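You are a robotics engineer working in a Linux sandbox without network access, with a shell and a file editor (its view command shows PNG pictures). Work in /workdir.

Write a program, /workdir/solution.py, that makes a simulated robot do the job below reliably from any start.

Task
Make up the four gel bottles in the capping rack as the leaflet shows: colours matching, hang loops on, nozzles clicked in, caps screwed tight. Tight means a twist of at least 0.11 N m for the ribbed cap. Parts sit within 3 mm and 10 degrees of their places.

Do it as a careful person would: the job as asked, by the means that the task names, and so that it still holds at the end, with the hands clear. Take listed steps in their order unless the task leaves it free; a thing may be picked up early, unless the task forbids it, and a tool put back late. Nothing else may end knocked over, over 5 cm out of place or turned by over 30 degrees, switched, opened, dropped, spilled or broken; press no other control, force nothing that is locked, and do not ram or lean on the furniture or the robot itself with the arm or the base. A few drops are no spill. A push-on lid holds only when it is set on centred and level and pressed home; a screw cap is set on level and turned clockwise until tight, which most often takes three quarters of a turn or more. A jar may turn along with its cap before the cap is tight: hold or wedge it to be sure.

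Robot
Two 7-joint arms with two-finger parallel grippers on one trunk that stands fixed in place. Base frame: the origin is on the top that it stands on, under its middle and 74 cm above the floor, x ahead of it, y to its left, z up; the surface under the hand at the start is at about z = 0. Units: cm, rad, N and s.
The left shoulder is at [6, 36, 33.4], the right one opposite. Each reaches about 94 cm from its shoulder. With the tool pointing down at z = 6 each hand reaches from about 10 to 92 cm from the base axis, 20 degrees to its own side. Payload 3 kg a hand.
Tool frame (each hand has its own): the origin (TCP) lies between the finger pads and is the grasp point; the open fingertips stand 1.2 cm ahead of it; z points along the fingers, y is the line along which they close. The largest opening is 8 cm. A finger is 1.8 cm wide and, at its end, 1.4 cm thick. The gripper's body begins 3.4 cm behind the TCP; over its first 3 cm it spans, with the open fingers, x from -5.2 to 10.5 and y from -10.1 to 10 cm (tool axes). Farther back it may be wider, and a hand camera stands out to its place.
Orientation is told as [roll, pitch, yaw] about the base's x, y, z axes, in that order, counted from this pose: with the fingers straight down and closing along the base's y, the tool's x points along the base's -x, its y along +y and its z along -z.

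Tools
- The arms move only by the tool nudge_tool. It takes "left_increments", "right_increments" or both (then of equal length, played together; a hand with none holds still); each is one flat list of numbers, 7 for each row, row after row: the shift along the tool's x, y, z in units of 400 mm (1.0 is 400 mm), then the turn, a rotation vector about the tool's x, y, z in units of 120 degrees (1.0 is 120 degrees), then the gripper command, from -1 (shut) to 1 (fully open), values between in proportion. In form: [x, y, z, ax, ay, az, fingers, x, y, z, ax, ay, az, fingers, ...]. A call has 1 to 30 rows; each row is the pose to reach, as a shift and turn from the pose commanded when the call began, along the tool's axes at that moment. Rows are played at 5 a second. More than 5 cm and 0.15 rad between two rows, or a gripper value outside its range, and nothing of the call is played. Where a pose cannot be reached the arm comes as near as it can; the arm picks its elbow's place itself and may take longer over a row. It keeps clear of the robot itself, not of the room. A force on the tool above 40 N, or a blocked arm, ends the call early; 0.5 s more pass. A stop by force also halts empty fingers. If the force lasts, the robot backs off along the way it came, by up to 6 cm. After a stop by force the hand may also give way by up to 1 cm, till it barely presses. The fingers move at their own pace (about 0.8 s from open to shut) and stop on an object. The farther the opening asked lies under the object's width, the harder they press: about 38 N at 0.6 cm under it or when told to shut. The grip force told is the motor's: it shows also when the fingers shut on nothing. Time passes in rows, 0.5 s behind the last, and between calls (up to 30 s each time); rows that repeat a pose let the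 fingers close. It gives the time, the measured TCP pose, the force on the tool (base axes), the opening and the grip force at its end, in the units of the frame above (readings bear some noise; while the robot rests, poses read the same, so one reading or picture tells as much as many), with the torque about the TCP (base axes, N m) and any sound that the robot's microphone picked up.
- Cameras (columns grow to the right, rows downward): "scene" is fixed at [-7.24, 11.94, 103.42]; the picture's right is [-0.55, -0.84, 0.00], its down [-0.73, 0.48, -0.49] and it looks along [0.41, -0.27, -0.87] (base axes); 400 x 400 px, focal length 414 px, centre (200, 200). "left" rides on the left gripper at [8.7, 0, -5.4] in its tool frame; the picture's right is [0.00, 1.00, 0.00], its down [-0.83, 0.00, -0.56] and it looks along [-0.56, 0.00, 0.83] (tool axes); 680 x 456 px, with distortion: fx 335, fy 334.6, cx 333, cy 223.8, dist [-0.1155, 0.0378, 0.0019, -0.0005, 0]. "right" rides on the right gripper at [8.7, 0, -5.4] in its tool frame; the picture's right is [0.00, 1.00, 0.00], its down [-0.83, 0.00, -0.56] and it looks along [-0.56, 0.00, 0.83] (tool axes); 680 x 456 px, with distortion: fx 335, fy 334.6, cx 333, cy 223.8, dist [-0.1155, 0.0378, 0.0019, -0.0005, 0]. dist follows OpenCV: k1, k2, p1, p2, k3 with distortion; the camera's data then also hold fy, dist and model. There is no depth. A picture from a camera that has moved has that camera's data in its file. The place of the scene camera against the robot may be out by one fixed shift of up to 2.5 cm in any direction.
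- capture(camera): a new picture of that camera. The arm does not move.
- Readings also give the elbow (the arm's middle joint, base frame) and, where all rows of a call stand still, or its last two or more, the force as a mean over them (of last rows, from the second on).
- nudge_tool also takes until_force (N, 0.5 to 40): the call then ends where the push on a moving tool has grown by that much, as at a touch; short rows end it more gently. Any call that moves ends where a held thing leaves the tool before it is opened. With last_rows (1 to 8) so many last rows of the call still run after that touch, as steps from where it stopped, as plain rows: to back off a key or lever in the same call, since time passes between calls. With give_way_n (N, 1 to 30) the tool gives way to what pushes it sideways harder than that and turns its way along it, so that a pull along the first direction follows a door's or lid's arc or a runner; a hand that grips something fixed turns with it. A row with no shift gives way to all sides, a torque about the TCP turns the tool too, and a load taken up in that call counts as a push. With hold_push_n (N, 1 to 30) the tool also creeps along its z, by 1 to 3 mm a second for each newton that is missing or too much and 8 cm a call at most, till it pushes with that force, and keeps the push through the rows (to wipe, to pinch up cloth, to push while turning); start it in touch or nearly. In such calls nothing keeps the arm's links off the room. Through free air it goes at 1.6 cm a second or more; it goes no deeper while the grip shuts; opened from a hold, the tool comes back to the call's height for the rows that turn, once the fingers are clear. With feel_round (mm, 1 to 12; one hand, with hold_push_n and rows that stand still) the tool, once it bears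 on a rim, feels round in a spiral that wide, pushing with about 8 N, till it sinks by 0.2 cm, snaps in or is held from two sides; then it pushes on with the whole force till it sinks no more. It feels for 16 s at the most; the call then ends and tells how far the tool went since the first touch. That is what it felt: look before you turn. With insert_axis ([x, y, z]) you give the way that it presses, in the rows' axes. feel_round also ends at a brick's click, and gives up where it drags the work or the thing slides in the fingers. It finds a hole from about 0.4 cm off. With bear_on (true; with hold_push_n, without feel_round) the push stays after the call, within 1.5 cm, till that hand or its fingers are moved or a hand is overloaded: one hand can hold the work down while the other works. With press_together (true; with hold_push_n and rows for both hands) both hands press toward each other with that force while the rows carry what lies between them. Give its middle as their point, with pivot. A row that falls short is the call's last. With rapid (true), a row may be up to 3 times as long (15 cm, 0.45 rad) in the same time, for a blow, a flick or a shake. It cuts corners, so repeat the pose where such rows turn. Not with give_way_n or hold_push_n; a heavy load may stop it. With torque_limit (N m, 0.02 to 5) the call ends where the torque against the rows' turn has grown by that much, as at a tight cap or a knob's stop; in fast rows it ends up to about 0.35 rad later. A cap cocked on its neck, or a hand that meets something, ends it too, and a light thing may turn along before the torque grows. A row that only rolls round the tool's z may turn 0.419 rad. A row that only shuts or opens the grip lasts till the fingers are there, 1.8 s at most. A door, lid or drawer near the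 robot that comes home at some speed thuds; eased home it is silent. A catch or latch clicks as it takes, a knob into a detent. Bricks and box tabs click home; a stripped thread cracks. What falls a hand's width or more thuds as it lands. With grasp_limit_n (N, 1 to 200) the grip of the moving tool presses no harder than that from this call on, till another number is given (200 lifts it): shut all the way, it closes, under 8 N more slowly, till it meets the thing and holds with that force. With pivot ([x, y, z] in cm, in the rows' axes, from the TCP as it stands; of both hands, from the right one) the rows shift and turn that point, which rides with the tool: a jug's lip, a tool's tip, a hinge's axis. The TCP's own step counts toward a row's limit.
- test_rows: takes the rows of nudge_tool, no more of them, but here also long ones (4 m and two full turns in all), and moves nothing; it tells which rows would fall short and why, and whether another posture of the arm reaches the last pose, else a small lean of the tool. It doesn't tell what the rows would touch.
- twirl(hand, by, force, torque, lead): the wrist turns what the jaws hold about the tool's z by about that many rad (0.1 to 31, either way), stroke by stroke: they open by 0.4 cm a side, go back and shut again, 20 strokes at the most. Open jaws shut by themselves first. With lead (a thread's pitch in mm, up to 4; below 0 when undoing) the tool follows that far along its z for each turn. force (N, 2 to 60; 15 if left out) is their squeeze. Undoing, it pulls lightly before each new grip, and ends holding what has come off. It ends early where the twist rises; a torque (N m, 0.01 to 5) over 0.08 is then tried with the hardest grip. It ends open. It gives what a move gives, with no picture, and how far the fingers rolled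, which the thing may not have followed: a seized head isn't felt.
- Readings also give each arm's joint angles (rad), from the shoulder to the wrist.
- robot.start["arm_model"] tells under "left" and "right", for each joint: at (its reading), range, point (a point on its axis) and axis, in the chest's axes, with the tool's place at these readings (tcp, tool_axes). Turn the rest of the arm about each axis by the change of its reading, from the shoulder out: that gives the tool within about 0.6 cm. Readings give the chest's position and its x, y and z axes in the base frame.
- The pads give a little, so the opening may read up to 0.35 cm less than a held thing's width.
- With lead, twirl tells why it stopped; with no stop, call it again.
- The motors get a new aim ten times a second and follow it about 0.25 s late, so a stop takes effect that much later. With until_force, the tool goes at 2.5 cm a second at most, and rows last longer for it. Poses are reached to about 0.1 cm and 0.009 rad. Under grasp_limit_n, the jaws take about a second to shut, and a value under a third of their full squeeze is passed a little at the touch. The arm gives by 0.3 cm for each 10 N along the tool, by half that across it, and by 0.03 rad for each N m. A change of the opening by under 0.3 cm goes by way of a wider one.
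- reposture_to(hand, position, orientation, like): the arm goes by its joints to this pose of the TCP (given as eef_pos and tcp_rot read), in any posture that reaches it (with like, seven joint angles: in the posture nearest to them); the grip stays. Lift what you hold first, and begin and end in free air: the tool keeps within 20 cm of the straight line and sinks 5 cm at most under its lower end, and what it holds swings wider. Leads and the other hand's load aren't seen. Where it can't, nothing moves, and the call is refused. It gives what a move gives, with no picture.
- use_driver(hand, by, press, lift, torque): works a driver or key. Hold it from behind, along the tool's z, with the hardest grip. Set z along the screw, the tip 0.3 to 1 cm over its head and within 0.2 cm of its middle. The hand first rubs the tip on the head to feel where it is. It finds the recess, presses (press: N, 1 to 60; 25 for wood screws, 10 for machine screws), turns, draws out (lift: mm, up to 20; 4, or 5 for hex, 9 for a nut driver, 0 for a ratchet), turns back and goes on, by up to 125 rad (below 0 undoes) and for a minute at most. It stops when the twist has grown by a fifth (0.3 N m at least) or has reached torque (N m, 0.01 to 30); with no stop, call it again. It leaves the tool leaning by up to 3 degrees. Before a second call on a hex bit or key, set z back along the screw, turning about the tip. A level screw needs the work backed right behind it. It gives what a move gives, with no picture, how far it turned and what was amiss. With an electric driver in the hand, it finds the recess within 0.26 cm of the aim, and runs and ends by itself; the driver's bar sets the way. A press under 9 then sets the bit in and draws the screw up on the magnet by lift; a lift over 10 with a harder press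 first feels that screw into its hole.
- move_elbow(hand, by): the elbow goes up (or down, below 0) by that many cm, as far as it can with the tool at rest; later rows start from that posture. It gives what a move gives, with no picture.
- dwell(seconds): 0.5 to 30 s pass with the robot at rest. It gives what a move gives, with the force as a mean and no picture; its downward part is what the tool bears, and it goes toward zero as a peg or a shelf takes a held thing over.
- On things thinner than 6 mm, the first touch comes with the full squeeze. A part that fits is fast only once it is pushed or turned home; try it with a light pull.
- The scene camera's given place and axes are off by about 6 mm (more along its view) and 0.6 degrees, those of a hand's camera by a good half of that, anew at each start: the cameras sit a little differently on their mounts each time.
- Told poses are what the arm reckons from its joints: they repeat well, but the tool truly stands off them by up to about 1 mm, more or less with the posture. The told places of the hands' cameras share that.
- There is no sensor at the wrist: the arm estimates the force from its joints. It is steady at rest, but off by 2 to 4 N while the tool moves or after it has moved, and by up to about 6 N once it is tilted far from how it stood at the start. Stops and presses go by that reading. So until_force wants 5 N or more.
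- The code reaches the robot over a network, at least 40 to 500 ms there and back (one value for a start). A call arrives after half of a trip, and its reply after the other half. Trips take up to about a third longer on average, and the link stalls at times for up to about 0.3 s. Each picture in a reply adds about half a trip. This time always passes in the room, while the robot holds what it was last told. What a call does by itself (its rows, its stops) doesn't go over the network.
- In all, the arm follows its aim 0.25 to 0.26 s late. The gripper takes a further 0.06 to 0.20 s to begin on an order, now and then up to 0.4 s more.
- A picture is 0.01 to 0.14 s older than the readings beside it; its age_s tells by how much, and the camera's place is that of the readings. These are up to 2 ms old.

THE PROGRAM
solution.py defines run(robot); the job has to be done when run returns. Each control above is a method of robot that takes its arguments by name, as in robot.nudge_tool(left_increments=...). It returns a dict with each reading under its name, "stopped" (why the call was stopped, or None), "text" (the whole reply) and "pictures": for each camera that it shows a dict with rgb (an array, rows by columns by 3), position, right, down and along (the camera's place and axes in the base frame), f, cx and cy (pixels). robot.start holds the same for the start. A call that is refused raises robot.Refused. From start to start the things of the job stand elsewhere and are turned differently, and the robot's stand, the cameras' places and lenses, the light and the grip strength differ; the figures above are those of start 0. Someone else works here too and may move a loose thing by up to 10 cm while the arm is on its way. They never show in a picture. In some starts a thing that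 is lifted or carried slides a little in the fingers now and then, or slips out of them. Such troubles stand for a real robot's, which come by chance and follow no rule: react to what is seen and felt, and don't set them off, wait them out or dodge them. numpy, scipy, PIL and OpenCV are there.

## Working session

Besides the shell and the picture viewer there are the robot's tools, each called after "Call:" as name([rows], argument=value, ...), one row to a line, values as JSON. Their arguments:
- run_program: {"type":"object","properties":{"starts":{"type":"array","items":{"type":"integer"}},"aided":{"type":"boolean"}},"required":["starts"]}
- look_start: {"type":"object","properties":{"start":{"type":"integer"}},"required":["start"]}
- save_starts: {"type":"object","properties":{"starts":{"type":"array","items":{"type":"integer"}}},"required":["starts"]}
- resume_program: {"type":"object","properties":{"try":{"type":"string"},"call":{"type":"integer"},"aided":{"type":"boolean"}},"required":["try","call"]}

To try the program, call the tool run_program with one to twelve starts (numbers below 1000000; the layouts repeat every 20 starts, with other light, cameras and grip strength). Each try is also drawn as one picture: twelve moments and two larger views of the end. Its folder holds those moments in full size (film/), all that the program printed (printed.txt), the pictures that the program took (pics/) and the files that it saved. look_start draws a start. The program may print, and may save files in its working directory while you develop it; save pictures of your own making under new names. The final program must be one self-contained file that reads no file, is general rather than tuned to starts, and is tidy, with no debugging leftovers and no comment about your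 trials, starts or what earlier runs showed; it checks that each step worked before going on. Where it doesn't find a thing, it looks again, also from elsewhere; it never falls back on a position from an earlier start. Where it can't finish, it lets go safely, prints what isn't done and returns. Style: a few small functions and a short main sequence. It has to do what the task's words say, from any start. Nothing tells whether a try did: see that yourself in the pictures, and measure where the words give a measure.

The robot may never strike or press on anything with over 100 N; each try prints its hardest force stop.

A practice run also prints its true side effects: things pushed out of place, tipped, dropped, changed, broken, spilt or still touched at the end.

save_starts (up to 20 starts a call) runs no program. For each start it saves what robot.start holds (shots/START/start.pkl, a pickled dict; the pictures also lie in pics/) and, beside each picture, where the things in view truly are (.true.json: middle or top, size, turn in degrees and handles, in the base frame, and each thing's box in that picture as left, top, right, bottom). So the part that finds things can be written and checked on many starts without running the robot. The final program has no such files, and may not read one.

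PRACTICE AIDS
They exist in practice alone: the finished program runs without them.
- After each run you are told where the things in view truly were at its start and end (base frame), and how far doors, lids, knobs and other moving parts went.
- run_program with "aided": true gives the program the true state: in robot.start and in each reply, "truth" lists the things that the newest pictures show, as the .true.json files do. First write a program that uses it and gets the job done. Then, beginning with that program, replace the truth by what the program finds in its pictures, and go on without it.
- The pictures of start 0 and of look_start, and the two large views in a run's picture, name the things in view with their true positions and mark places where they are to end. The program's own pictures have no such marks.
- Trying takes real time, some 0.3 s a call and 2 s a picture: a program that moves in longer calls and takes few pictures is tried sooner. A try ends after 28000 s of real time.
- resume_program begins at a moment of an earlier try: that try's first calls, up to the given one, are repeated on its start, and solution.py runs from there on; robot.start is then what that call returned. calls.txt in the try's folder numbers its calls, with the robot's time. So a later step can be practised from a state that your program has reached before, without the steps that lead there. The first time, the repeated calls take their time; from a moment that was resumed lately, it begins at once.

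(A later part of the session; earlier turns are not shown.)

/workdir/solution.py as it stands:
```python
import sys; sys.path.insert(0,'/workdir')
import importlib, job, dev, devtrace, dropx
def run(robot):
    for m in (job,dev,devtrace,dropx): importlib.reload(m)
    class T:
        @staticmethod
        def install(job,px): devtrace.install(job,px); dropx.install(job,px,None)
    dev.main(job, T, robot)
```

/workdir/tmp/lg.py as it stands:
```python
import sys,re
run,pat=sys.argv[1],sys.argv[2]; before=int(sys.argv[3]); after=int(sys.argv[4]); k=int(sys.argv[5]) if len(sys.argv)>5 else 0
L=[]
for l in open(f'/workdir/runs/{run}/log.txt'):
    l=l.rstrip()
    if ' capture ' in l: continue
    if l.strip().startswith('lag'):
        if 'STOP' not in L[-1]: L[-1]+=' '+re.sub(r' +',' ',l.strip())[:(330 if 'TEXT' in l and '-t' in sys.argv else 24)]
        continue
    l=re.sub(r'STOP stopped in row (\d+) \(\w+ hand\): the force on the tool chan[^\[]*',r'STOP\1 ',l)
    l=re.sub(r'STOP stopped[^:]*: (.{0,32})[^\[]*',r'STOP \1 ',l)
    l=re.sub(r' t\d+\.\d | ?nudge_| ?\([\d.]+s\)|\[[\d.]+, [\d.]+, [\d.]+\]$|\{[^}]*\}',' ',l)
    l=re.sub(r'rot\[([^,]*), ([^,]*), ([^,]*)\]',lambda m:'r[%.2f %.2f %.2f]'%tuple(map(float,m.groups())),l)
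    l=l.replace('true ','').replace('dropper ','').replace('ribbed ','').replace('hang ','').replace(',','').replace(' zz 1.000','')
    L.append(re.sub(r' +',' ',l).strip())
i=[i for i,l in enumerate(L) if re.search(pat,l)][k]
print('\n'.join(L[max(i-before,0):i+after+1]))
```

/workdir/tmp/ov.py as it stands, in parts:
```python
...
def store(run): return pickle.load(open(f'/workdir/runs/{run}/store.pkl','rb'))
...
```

Call:
run_program(starts=[0,3,15,1], aided=true)

```text
start 0: the program ran to its end; ended at 354 s after 211 calls; force stops 0; side effects: none; picture: runs/025_start0/film.png
truly, at the start (base frame, cm): open mint bottle middle [40.9, 8.4, 4.0], turned -59.0 degrees; hang loop middle [30.7, -34.1, 1.6], turned 0.0 degrees; open lemon bottle middle [20.0, 22.3, 4.0], turned 7.0 degrees; hang loop middle [37.2, -34.1, 1.6], turned 0.0 degrees; open rose bottle middle [36.4, 30.1, 4.0], turned 171.0 degrees; hang loop middle [36.2, -27.1, 1.6], turned 0.0 degrees; open lavender bottle middle [38.3, 25.1, 4.0], turned 96.0 degrees; hang loop middle [29.7, -27.1, 1.6], turned 0.0 degrees; dropper nozzle middle [40.8, -12.0, 1.6], turned -146.0 degrees; ribbed cap middle [21.3, -29.1, 2.1], turned 98.0 degrees; dropper nozzle middle [46.1, 19.4, 1.6], turned -102.0 degrees; ribbed cap middle [44.8, 1.2, 2.1], turned -178.0 degrees; dropper nozzle middle [19.2, -17.3, 1.6], turned -85.0 degrees; ribbed cap middle [26.9, -40.0, 2.1], turned 45.0 degrees; dropper nozzle middle [45.8, 4.8, 1.6], turned 60.0 degrees; ribbed cap middle [47.2, -3.2, 2.1], turned 69.0 degrees
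truly, at the end (base frame, cm): open mint bottle middle [42.1, -0.5, 4.0], turned -180.0 degrees; hang loop middle [43.6, -15.5, 1.7], turned -66.0 degrees; open lemon bottle middle [43.5, 10.7, 4.0], turned -2.0 degrees; hang loop middle [37.1, -34.1, 1.6], turned 0.0 degrees; open rose bottle middle [36.4, 30.1, 4.0], turned 171.0 degrees; hang loop middle [36.1, -27.1, 1.6], turned 0.0 degrees; open lavender bottle middle [38.3, 25.1, 4.0], turned 96.0 degrees; hang loop middle [29.6, -27.1, 1.6], turned 0.0 degrees; dropper nozzle middle [43.8, -13.8, 1.6], turned -134.0 degrees; ribbed cap middle [47.6, -20.4, 2.1], turned -81.0 degrees; dropper nozzle middle [38.4, 15.8, 1.6], turned -90.0 degrees; ribbed cap middle [50.9, -18.6, 1.8], turned 105.0 degrees; dropper nozzle middle [48.5, 18.8, 1.6], turned -80.0 degrees; ribbed cap middle [26.9, -40.0, 2.1], turned 45.0 degrees; dropper nozzle middle [50.1, -25.7, 1.3], turned 175.0 degrees; ribbed cap middle [54.2, -24.4, 1.2], turned 167.0 degrees
ag [ 0.04  0.   -0.03]
      lag [ 0.   -0.04  0.02]
      lag [-0.01  0.03 -0.04]
      lag [ 0.    0.03 -0.05]
      lag [-0.04  0.04  0.01]
      lag [-0.01  0.   -0.03]
DROP pink nozzle 7.5 [48. 21. 14.] [([38.4, 15.8, 1.6], 0), ([48.5, 18.7, 1.6], 0)]
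      lag [ 0.03  0.07 -0.02]
      lag [-0.05 -0.08 -0.01]
      lag [ 0.07 -0.07 -0.01]
      lag [ 0.02 -0.06 -0.02]
      lag [ 0.01 -0.05 -0.02]
      lag [-0.04 -0.05  0.08]
      lag [ 0.01 -0.02  0.06]
DROP purple nozzle 15.0 [ 48. -22.  14.] [([38.4, 15.8, 1.6], 0), ([50.4, -23.9, 1.6], 0)]
      lag [ 0.    0.   -0.02]
      lag [ 0.05 -0.05  0.08]
      lag [-0.01 -0.1   0.03]
      lag [-0.02 -0.04  0.01]
      lag [-0.02 -0.04  0.01]
      lag [0.01 0.01 0.03]
      lag [-0.04 -0.01 -0.01]
DROP green cap 7.5 [ 48. -22.  15.] [([47.6, -20.4, 2.1], 0), ([26.9, -40.0, 2.1], 0), ([30.4, -6.6, 1.9], 0)]
      lag [ 0.01  0.01 -0.02]
      lag [ 0.05 -0.06 -0.08]
      lag [-0.   -0.06  0.05]
      lag [ 0.02 -0.04  0.02]
      lag [ 0.01 -0.04  0.02]
      lag [-0.06 -0.08  0.02]
      lag [-0.03 -0.02  0.  ]
DROP yellow cap 7.5 [ 48. -22.  14.] [([47.6, -20.4, 2.1], 0), ([51.1, -19.3, 1.8], 89), ([26.9, -40.0, 2.1], 0)]
      lag [ 0.    0.   -0.01]
      lag [-0.01 -0.07  0.04]
      lag [-0.02 -0.01  0.02]
      lag [ 0.05 -0.08  0.  ]
      lag [-0.01 -0.03  0.02]
      lag [-0.01 -0.02  0.02]
      lag [-0.02 -0.06  0.17]
DROP purple cap 15.0 [ 48. -22.  14.] [([47.6, -20.4, 2.1], 0), ([50.9, -18.6, 1.8], 89), ([54.2, -24.4, 1.2], 89), ([30.4, -6.6, 1.9], 0)]
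      lag [ 0.    0.   -0.02]
      lag [ 0.05  0.1  -0.01]
      lag [0.03 0.02 0.03]
      lag [0.04 0.02 0.03]
      lag [0.03 0.   0.02]
      lag [ 0.    0.09 -0.03]
      lag [ 0.03  0.04 -0.05]
DROP green hang loop 15.0 [ 42. -12.  13.] [([43.6, -15.5, 1.7], 33)]
      lag [ 0.    0.   -0.01]
      lag [-0.02  0.05 -0.01]
      lag [-0.03  0.03 -0.01]
      lag [-0.03  0.04  0.02]
      lag [0.05 0.02 0.01]
      lag [0.03 0.02 0.02]
      lag [-0.    0.07  0.06]
      lag [ 0.02  0.03 -0.02]
DROP green bottle 0.0 [42. -0. 17.] [([42.1, -0.5, 4.0], 0)]
      lag [ 0.    0.   -0.02]
      lag [ 0.01  0.05 -0.02]
      lag [-0.02  0.    0.02]
      lag [0.05 0.01 0.01]
      lag [-0.01 -0.06  0.03]
      lag [0.01 0.01 0.  ]
      lag [0.01 0.02 0.02]
      lag [-0.02 -0.08 -0.02]
      lag [-0.02  0.06 -0.02]
DROP yellow bottle 15.0 [45.  8. 17.] [([43.5, 10.7, 4.0], 0)]
      lag [ 0.   -0.01 -0.02]
      lag [-0.03 -0.03 -0.05]

start 3: the program ran to its end; ended at 421 s after 222 calls; force stops 0; side effects: none; picture: runs/025_start3/film.png
truly, at the start (base frame, cm): open mint bottle middle [37.1, 28.3, 4.0], turned -122.0 degrees; hang loop middle [30.7, -24.1, 1.6], turned 0.0 degrees; open lemon bottle middle [48.3, 9.9, 4.0], turned 141.0 degrees; hang loop middle [37.2, -24.1, 1.6], turned 0.0 degrees; open rose bottle middle [48.4, 23.6, 4.0], turned -142.0 degrees; hang loop middle [36.2, -17.1, 1.6], turned 0.0 degrees; open lavender bottle middle [22.5, 24.0, 4.0], turned -48.0 degrees; hang loop middle [29.7, -17.1, 1.6], turned 0.0 degrees; dropper nozzle middle [45.4, 35.8, 1.6], turned 50.0 degrees; ribbed cap middle [43.6, -16.5, 2.1], turned -46.0 degrees; dropper nozzle middle [39.8, 32.9, 1.6], turned 154.0 degrees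; ribbed cap middle [49.4, -25.9, 2.1], turned -80.0 degrees; dropper nozzle middle [36.6, 6.8, 1.6], turned -7.0 degrees; ribbed cap middle [32.8, -33.7, 2.1], turned 69.0 degrees; dropper nozzle middle [19.6, 18.6, 1.6], turned 20.0 degrees; ribbed cap middle [20.7, -20.8, 2.1], turned -144.0 degrees
truly, at the end (base frame, cm): open mint bottle middle [47.9, -20.5, 4.0], turned -180.0 degrees; hang loop middle [30.7, -24.1, 1.6], turned 0.0 degrees; open lemon bottle middle [24.0, -17.5, 4.0], turned 1.0 degrees; hang loop middle [37.2, -24.1, 1.6], turned 0.0 degrees; open rose bottle middle [48.4, 23.6, 4.0], turned -142.0 degrees; hang loop middle [36.2, -17.1, 1.6], turned 0.0 degrees; open lavender bottle middle [22.5, 24.0, 4.0], turned -48.0 degrees; hang loop middle [29.7, -17.1, 1.6], turned 0.0 degrees; dropper nozzle middle [42.0, -2.5, 1.6], turned 59.0 degrees; ribbed cap middle [41.7, -17.7, 2.1], turned -45.0 degrees; dropper nozzle middle [48.5, -9.6, 1.6], turned 150.0 degrees; ribbed cap middle [44.1, -0.3, 2.1], turned -36.0 degrees; dropper nozzle middle [39.4, 2.2, 1.6], turned -9.0 degrees; ribbed cap middle [47.1, -1.2, 1.8], turned 74.0 degrees; dropper nozzle middle [41.9, 15.5, 1.6], turned 61.0 degrees; ribbed cap middle [45.6, -3.7, 1.8], turned -21.0 degrees
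llow nozzle 7.5 [48. -8. 14.] [([48.5, -9.6, 1.6], 0)]
      lag [-0.05 -0.05  0.01]
      lag [-0.03  0.05 -0.03]
      lag [ 0.01  0.01 -0.02]
      lag [-0.01 -0.02  0.05]
      lag [ 0.06 -0.01  0.02]
      lag [-0.03 -0.01  0.01]
      lag [-0.01 -0.05 -0.03]
      lag [0.02 0.   0.02]
      lag [-0.03  0.04  0.04]
      lag [-0.02  0.04  0.04]
      lag [-0.05 -0.06 -0.01]
      lag [0.03 0.06 0.06]
DROP purple nozzle 0.0 [42. 16. 14.] [([41.9, 15.5, 1.6], 0)]
      lag [-0.01  0.   -0.02]
      lag [0.   0.02 0.04]
      lag [0.   0.03 0.03]
      lag [0.   0.   0.08]
      lag [ 0.02 -0.06  0.06]
      lag [-0.01 -0.01  0.01]
      lag [-0.02 -0.02  0.02]
      lag [-0.09  0.02 -0.01]
      lag [0.01 0.08 0.06]
DROP green cap 15.0 [ 42. -17.  14.] [([41.7, -17.7, 2.1], 0), ([30.4, 3.4, 1.9], 0)]
      lag [ 0.    0.   -0.01]
      lag [-0.03  0.04  0.1 ]
      lag [ 0.05 -0.04  0.05]
      lag [ 0.01 -0.01 -0.02]
      lag [ 0.01 -0.01  0.  ]
      lag [-0.   -0.   -0.06]
      lag [0.02 0.02 0.01]
DROP yellow cap 15.0 [48.  1. 14.] [([41.7, -17.7, 2.1], 0), ([44.1, -0.3, 2.1], 0)]
      lag [ 0.   -0.01 -0.01]
      lag [0.03 0.   0.05]
      lag [ 0.01 -0.03 -0.04]
      lag [-0.    0.    0.04]
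      lag [-0.    0.01 -0.01]
      lag [-0.03  0.05 -0.04]
      lag [0.05 0.03 0.02]
DROP pink cap 15.0 [48.  1. 14.] [([41.7, -17.7, 2.1], 0), ([44.1, -0.3, 2.1], 0), ([47.1, -1.2, 1.8], 89)]
      lag [ 0.    0.   -0.01]
      lag [ 0.04 -0.01  0.08]
      lag [ 0.01 -0.01  0.04]
      lag [ 0.02 -0.07  0.03]
      lag [ 0.01 -0.05 -0.02]
      lag [0.02 0.01 0.02]
      lag [0.01 0.04 0.05]
DROP purple cap 7.5 [48.  0. 14.] [([41.7, -17.7, 2.1], 0), ([45.6, -3.7, 1.8], 89)]
      lag [ 0.    0.   -0.01]
trouble green hang loop the green hang loop does not look as expected
      lag [ 0.   -0.    0.01]
      lag [-0.01  0.03  0.05]
      lag [0.   0.02 0.04]
      lag [-0.06  0.02  0.03]
      lag [ 0.04 -0.01 -0.05]
      lag [ 0.   -0.01 -0.01]
      lag [ 0.01 -0.01  0.01]
      lag [-0.04  0.04  0.05]
      lag [ 0.01  0.02 -0.02]
DROP green bottle 0.0 [ 48. -20.  17.] [([47.9, -20.5, 4.0], 0)]
      lag [-0.01  0.   -0.01]
      lag [-0.04  0.02 -0.07]
      lag [0.   0.01 0.  ]
      lag [-0.02  0.03 -0.03]
      lag [-0.03  0.01 -0.01]
      lag [-0.02  0.01 -0.01]
      lag [-0.01 -0.    0.02]
      lag [ 0.03  0.01 -0.04]
DROP yellow bottle 0.0 [ 24. -17.  17.] [([24.0, -17.5, 4.0], 0)]
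      lag [0.   0.01 0.03]
      lag [ 0.02  0.06 -0.02]

start 15: the program ran to its end; ended at 405 s after 232 calls; force stops 0; side effects: none; picture: runs/025_start15/film.png
truly, at the start (base frame, cm): open mint bottle middle [21.8, 14.8, 4.0], turned 32.0 degrees; hang loop middle [30.7, -14.1, 1.6], turned 0.0 degrees; open lemon bottle middle [39.5, 44.0, 4.0], turned -60.0 degrees; hang loop middle [37.2, -14.1, 1.6], turned 0.0 degrees; open rose bottle middle [33.9, 32.9, 4.0], turned 111.0 degrees; hang loop middle [36.2, -7.1, 1.6], turned 0.0 degrees; open lavender bottle middle [51.3, 19.4, 4.0], turned 83.0 degrees; hang loop middle [29.7, -7.1, 1.6], turned 0.0 degrees; dropper nozzle middle [48.0, 25.1, 1.6], turned 75.0 degrees; ribbed cap middle [21.2, 0.6, 2.1], turned 82.0 degrees; dropper nozzle middle [41.8, 15.7, 1.6], turned -134.0 degrees; ribbed cap middle [48.4, -6.8, 2.1], turned 54.0 degrees; dropper nozzle middle [46.8, 11.9, 1.6], turned 84.0 degrees; ribbed cap middle [39.7, 8.6, 2.1], turned 62.0 degrees; dropper nozzle middle [24.7, 45.9, 1.6], turned -123.0 degrees; ribbed cap middle [21.3, 25.6, 2.1], turned -115.0 degrees
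truly, at the end (base frame, cm): open mint bottle middle [21.8, 14.8, 4.0], turned 32.0 degrees; hang loop middle [40.7, -12.8, 1.7], turned -31.0 degrees; open lemon bottle middle [41.9, 13.6, 4.0], turned -87.0 degrees; hang loop middle [37.2, -14.1, 1.6], turned 0.0 degrees; open rose bottle middle [33.9, 32.9, 4.0], turned 111.0 degrees; hang loop middle [36.2, -7.1, 1.6], turned 0.0 degrees; open lavender bottle middle [51.3, 19.4, 4.0], turned 83.0 degrees; hang loop middle [29.7, -7.1, 1.6], turned 0.0 degrees; dropper nozzle middle [45.0, 1.8, 1.6], turned 75.0 degrees; ribbed cap middle [27.0, -13.3, 2.1], turned 81.0 degrees; dropper nozzle middle [40.3, 19.9, 1.6], turned -141.0 degrees; ribbed cap middle [49.9, -3.5, 2.1], turned 54.0 degrees; dropper nozzle middle [48.0, 10.8, 1.6], turned 93.0 degrees; ribbed cap middle [41.9, 7.7, 2.1], turned 62.0 degrees; dropper nozzle middle [48.0, -16.3, 1.6], turned -123.0 degrees; ribbed cap middle [42.0, -10.3, 2.1], turned -115.0 degrees
      lag [-0.03 -0.01 -0.03]
DROP pink nozzle 0.0 [48. 11. 14.] [([48.0, 10.8, 1.6], 0)]
      lag [0. 0. 0.]
      lag [ 0.03  0.02 -0.02]
      lag [0.01 0.01 0.01]
      lag [-0.01 -0.02 -0.04]
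      lag [ 0.02  0.01 -0.02]
      lag [ 0.05 -0.01  0.02]
      lag [ 0.03 -0.01  0.02]
      lag [-0.07  0.01  0.06]
      lag [-0.01 -0.02  0.03]
DROP purple nozzle 0.0 [ 48. -16.  14.] [([48.0, -16.3, 1.6], 0)]
      lag [ 0.01  0.   -0.01]
      lag [-0.03 -0.01 -0.04]
      lag [-0.02 -0.01 -0.04]
      lag [ 0.01  0.03 -0.07]
      lag [0.01 0.   0.03]
      lag [-0.    0.05  0.02]
      lag [-0.    0.05  0.02]
      lag [0.01 0.07 0.02]
      lag [ 0.01  0.01 -0.01]
DROP green cap 0.0 [ 27. -13.  15.] [([27.0, -13.3, 2.1], 0), ([30.4, 13.4, 1.9], 0)]
      lag [ 0.    0.01 -0.02]
      lag [-0.07 -0.03 -0.05]
      lag [ 0.    0.02 -0.05]
      lag [-0.04 -0.03 -0.01]
      lag [-0.03 -0.02 -0.01]
      lag [-0.08  0.04 -0.07]
      lag [0.03 0.02 0.03]
DROP yellow cap 15.0 [48. -7. 14.] [([27.0, -13.3, 2.1], 0), ([49.9, -3.5, 2.1], 0), ([30.4, 13.4, 1.9], 0)]
      lag [ 0.    0.   -0.04]
      lag [0.03 0.01 0.02]
      lag [ 0.02  0.05 -0.01]
      lag [ 0.01  0.01 -0.03]
      lag [ 0.01  0.01 -0.03]
      lag [-0.04  0.01 -0.01]
      lag [-0.02  0.01  0.04]
DROP pink cap 0.0 [42.  8. 14.] [([27.0, -13.3, 2.1], 0), ([49.9, -3.5, 2.1], 0), ([41.9, 7.7, 2.1], 0), ([30.4, 13.4, 1.9], 0)]
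      lag [0. 0. 0.]
      lag [ 0.   -0.03 -0.03]
      lag [0.03 0.04 0.02]
      lag [0.08 0.01 0.  ]
      lag [-0.01 -0.01  0.  ]
      lag [-0.04 -0.03 -0.  ]
      lag [ 0.03 -0.03  0.01]
DROP purple cap 0.0 [ 42. -10.  15.] [([27.0, -13.3, 2.1], 0), ([49.9, -3.5, 2.1], 0), ([41.9, 7.7, 2.1], 0), ([42.0, -10.3, 2.1], 0)]
      lag [ 0.   -0.02 -0.04]
      lag [-0.01  0.07 -0.04]
      lag [-0.03 -0.04 -0.05]
      lag [-0.03 -0.01  0.01]
      lag [-0.03 -0.01  0.01]
      lag [0.01 0.05 0.02]
      lag [ 0.01 -0.01 -0.02]
DROP green hang loop 15.0 [ 42. -10.  13.] [([40.7, -12.8, 1.7], 90), ([36.2, -7.1, 1.6], 0)]
      lag [ 0.01 -0.04 -0.04]
      lag [ 0.02 -0.07  0.04]
      lag [ 0.05 -0.01  0.01]
      lag [-0.03 -0.03  0.01]
      lag [ 0.03  0.   -0.04]
      lag [-0.03 -0.01  0.01]
      lag [ 0.03 -0.01 -0.01]
      lag [ 0.05 -0.04 -0.05]
      lag [ 0.03 -0.04 -0.04]
      lag [-0.05  0.01 -0.02]
      lag [ 0.03 -0.04  0.01]
DROP yellow bottle 15.0 [42. 17. 17.] [([41.9, 13.6, 4.0], 0)]
      lag [ 0.    0.   -0.01]
      lag [-0.01  0.02 -0.03]

start 1: the program ran to its end; ended at 474 s after 237 calls; force stops 0; side effects: none; picture: runs/025_start1/film.png
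truly, at the start (base frame, cm): open mint bottle middle [35.9, 34.8, 4.0], turned -16.0 degrees; hang loop middle [30.7, -29.1, 1.6], turned 0.0 degrees; open lemon bottle middle [22.2, 11.2, 4.0], turned -94.0 degrees; hang loop middle [37.2, -29.1, 1.6], turned 0.0 degrees; open rose bottle middle [23.5, 27.5, 4.0], turned 129.0 degrees; hang loop middle [36.2, -22.1, 1.6], turned 0.0 degrees; open lavender bottle middle [31.1, 18.9, 4.0], turned 84.0 degrees; hang loop middle [29.7, -22.1, 1.6], turned 0.0 degrees; dropper nozzle middle [23.0, 6.0, 1.6], turned -3.0 degrees; ribbed cap middle [21.4, -15.7, 2.1], turned 38.0 degrees; dropper nozzle middle [44.7, 31.2, 1.6], turned -71.0 degrees; ribbed cap middle [21.2, -31.8, 2.1], turned 150.0 degrees; dropper nozzle middle [39.1, -5.7, 1.6], turned -89.0 degrees; ribbed cap middle [48.7, -21.0, 2.1], turned -151.0 degrees; dropper nozzle middle [37.3, 17.7, 1.6], turned 121.0 degrees; ribbed cap middle [48.4, -5.5, 2.1], turned 152.0 degrees
truly, at the end (base frame, cm): open mint bottle middle [46.4, -18.6, 4.0], turned 2.0 degrees; hang loop middle [51.7, -29.7, 0.8], turned -49.0 degrees; open lemon bottle middle [37.5, 19.3, 4.0], turned -177.0 degrees; hang loop middle [37.2, -29.1, 1.6], turned 0.0 degrees; open rose bottle middle [23.5, 27.5, 4.0], turned 129.0 degrees; hang loop middle [36.2, -22.1, 1.6], turned 0.0 degrees; open lavender bottle middle [31.1, 18.9, 4.0], turned 84.0 degrees; hang loop middle [29.7, -22.1, 1.6], turned 0.0 degrees; dropper nozzle middle [40.2, 9.1, 1.6], turned -8.0 degrees; ribbed cap middle [48.7, 0.5, 2.1], turned 39.0 degrees; dropper nozzle middle [44.7, 31.2, 1.6], turned -71.0 degrees; ribbed cap middle [42.7, -11.5, 2.1], turned 150.0 degrees; dropper nozzle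 middle [44.3, -1.0, 1.6], turned -88.0 degrees; ribbed cap middle [49.2, 12.1, 2.1], turned -152.0 degrees; dropper nozzle middle [48.0, 4.5, 1.6], turned 120.0 degrees; ribbed cap middle [45.5, 23.2, 2.1], turned 152.0 degrees
 lag [-0.01 -0.03  0.02]
      lag [-0.03  0.03 -0.03]
      lag [-0.01 -0.04  0.01]
      lag [-0.02 -0.04  0.02]
      lag [-0.03  0.01  0.05]
      lag [0.   0.02 0.03]
DROP purple nozzle 0.0 [48.  4. 14.] [([44.3, -1.0, 1.6], 0), ([48.0, 4.5, 1.6], 0)]
      lag [ 0.02 -0.05  0.01]
      lag [ 0.04 -0.02  0.04]
      lag [ 0.02 -0.03  0.01]
      lag [ 0.04 -0.03 -0.03]
      lag [ 0.04 -0.02 -0.02]
      lag [0.03 0.03 0.01]
      lag [ 0.01 -0.06  0.  ]
DROP green cap 15.0 [48.  5. 14.] [([48.7, 0.5, 2.1], 0)]
      lag [0. 0. 0.]
      lag [ 0.02 -0.04  0.06]
      lag [ 0.02 -0.05  0.01]
      lag [ 0.02 -0.06  0.03]
      lag [ 0.04 -0.06  0.03]
      lag [ 0.03 -0.02  0.04]
      lag [ 0.01 -0.02  0.01]
      lag [0.01 0.04 0.01]
      lag [-0.02  0.03  0.03]
DROP yellow cap 7.5 [ 42. -14.  15.] [([42.7, -11.5, 2.1], 0)]
      lag [-0.01  0.    0.  ]
      lag [-0.01 -0.01 -0.07]
      lag [0.01 0.01 0.05]
      lag [ 0.05 -0.03 -0.02]
      lag [ 0.06 -0.05  0.04]
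      lag [ 0.   -0.02 -0.06]
      lag [ 0.01 -0.03 -0.02]
      lag [-0.04 -0.02 -0.02]
      lag [ 0.03  0.1  -0.04]
DROP pink cap 7.5 [48. 13. 14.] [([49.2, 12.1, 2.1], 0)]
      lag [0. 0. 0.]
      lag [ 0.02 -0.05 -0.03]
      lag [-0.01 -0.01  0.01]
      lag [-0.05  0.02  0.  ]
      lag [ 0.   -0.05 -0.04]
      lag [-0.06 -0.02  0.05]
      lag [-0.07 -0.02  0.02]
      lag [-0.02 -0.06  0.04]
      lag [-0.01 -0.03 -0.05]
DROP purple cap 15.0 [42. 19. 14.] [([45.5, 23.2, 2.1], 0)]
      lag [ 0.    0.   -0.01]
      lag [ 0.05 -0.06 -0.01]
      lag [0.02 0.02 0.  ]
      lag [ 0.05 -0.01  0.05]
      lag [-0.01 -0.07  0.03]
      lag [ 0.02 -0.01  0.04]
      lag [0.02 0.   0.02]
      lag [ 0.03 -0.01 -0.06]
      lag [-2.57  0.54 -0.03]
      lag [-2.45  0.6  -0.06]
trouble green hang loop the left arm fell short of [ 52.5 -32.3  12.7]
      lag [ 0.    0.01 -0.01]
      lag [0.   0.02 0.02]
      lag [ 0.03 -0.04  0.01]
      lag [ 0.01 -0.   -0.02]
      lag [-0.01 -0.02 -0.03]
      lag [-0.02 -0.02 -0.02]
      lag [ 0.01 -0.07 -0.  ]
      lag [-0.03 -0.02 -0.04]
DROP green bottle 7.5 [ 48. -20.  17.] [([46.4, -18.6, 4.0], 0)]
      lag [0. 0. 0.]
      lag [-0.05 -0.01 -0.08]
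      lag [0.02 0.01 0.05]
      lag [-0.01 -0.06 -0.04]
      lag [-0.02 -0.02  0.01]
      lag [-0.02 -0.01  0.04]
      lag [0.   0.   0.08]
      lag [-0.03  0.01  0.03]
DROP yellow bottle 15.0 [39. 16. 17.] [([37.5, 19.3, 4.0], 0)]
      lag [0.   0.01 0.  ]
      lag [ 0.01 -0.02 -0.05]
```

```bash
cd /workdir; sed -i 's/        def install(job,px): devtrace.install(job,px); dropx.install(job,px,None)/        def install(job,px): devtrace.print=dev.print; devtrace.install(job,px); dropx.install(job,px,None)/' solution.py; python3 tmp/lg.py 025_start3 "trouble green" 8 0 | cut -c1-150; grep -n "green loop\|green hang" runs/025_start3/log.txt | cut -c1-170; cd tmp; python3 - <<'EOF'
from ov import *
for s in (0,3,15,1):
    for name,n,d in store(f'025_start{s}'):
        if name=='drop': print(s,n,d['colour'],d['kind'],d['true']['tilt'],len(d['views']),end=' | ')
EOF
```

```text
#169 dwell r [32.01 -35.0 53.0] r[-0.00 0.00 1.57] F[0.2 -0.4 0.6] gap 4.03
DROP purple cap 7.5 [48. 0. 14.] [([41.7 -17.7 2.1] 0) ([45.6 -3.7 1.8] 89)]
#171 l [50.74 4.06 14.41] r[0.00 -0.01 0.78] F[0.8 -1.7 -2.0] gap 3.53
#172 repost l [45.52 -13.5 12.52] r[0.00 -0.00 0.79] F[0.3 -0.1 -1.2] gap 3.53
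spot : yellow loop [44.55 3.32 0.6 ] yaw -110.1 | [36.2 -17.1 1.6] yaw 0.0 tilt 0
spot : purple loop [45.59 -3.74 1.4 ] yaw 76.0 | [36.2 -17.1 1.6] yaw 0.0 tilt 0
spot : yellow nozzle [48.52 -9.56 0.6 ] yaw 0.0 | [48.5 -9.6 1.6] yaw 150.0 tilt 0
refine : loop [ 41.92 -17.25 0.6 ] yaw 62.2 share 0.42 | [36.2 -17.1 1.6] yaw 0.0 tilt 0
trouble green loop the green loop does not look as expected
35:spot (0.3s): green hang loop [ 29.89 -24.12   1.4 ] yaw 4.0 zz 1.000 | true [30.7, -24.1, 1.6] yaw 0.0 tilt 0
156:spot (0.0s): green hang loop [ 46.72 -16.74   0.6 ] yaw 151.0 zz 1.000 | true [36.2, -17.1, 1.6] yaw 0.0 tilt 0
176:spot (0.1s): green hang loop [ 41.7  -17.58   0.6 ] yaw 61.9 zz 1.000 | true [29.7, -17.1, 1.6] yaw 0.0 tilt 0
234:trouble green hang loop the green hang loop does not look as expected
0 54 green nozzle 0 5 | 0 161 green hang loop 33 4 | 0 184 green bottle 0 4 | 0 211 yellow bottle 0 5 | 3 53 green nozzle 0 5 | 3 79 yellow nozzle 0 5 | 3 111 purple nozzle 0 4 | 3 197 green bottle 0 3 | 3 222 yellow bottle 0 5 | 15 53 green nozzle 0 4 | 15 77 yellow nozzle 0 4 | 15 101 pink nozzle 0 4 | 15 126 purple nozzle 0 3 | 15 232 yellow bottle 0 4 | 1 96 green cap 0 4 | 1 122 yellow cap 0 5 | 1 146 pink cap 0 4 | 1 169 purple cap 0 3 | 1 210 green bottle 0 4 | 1 237 yellow bottle 0 5 | 
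```

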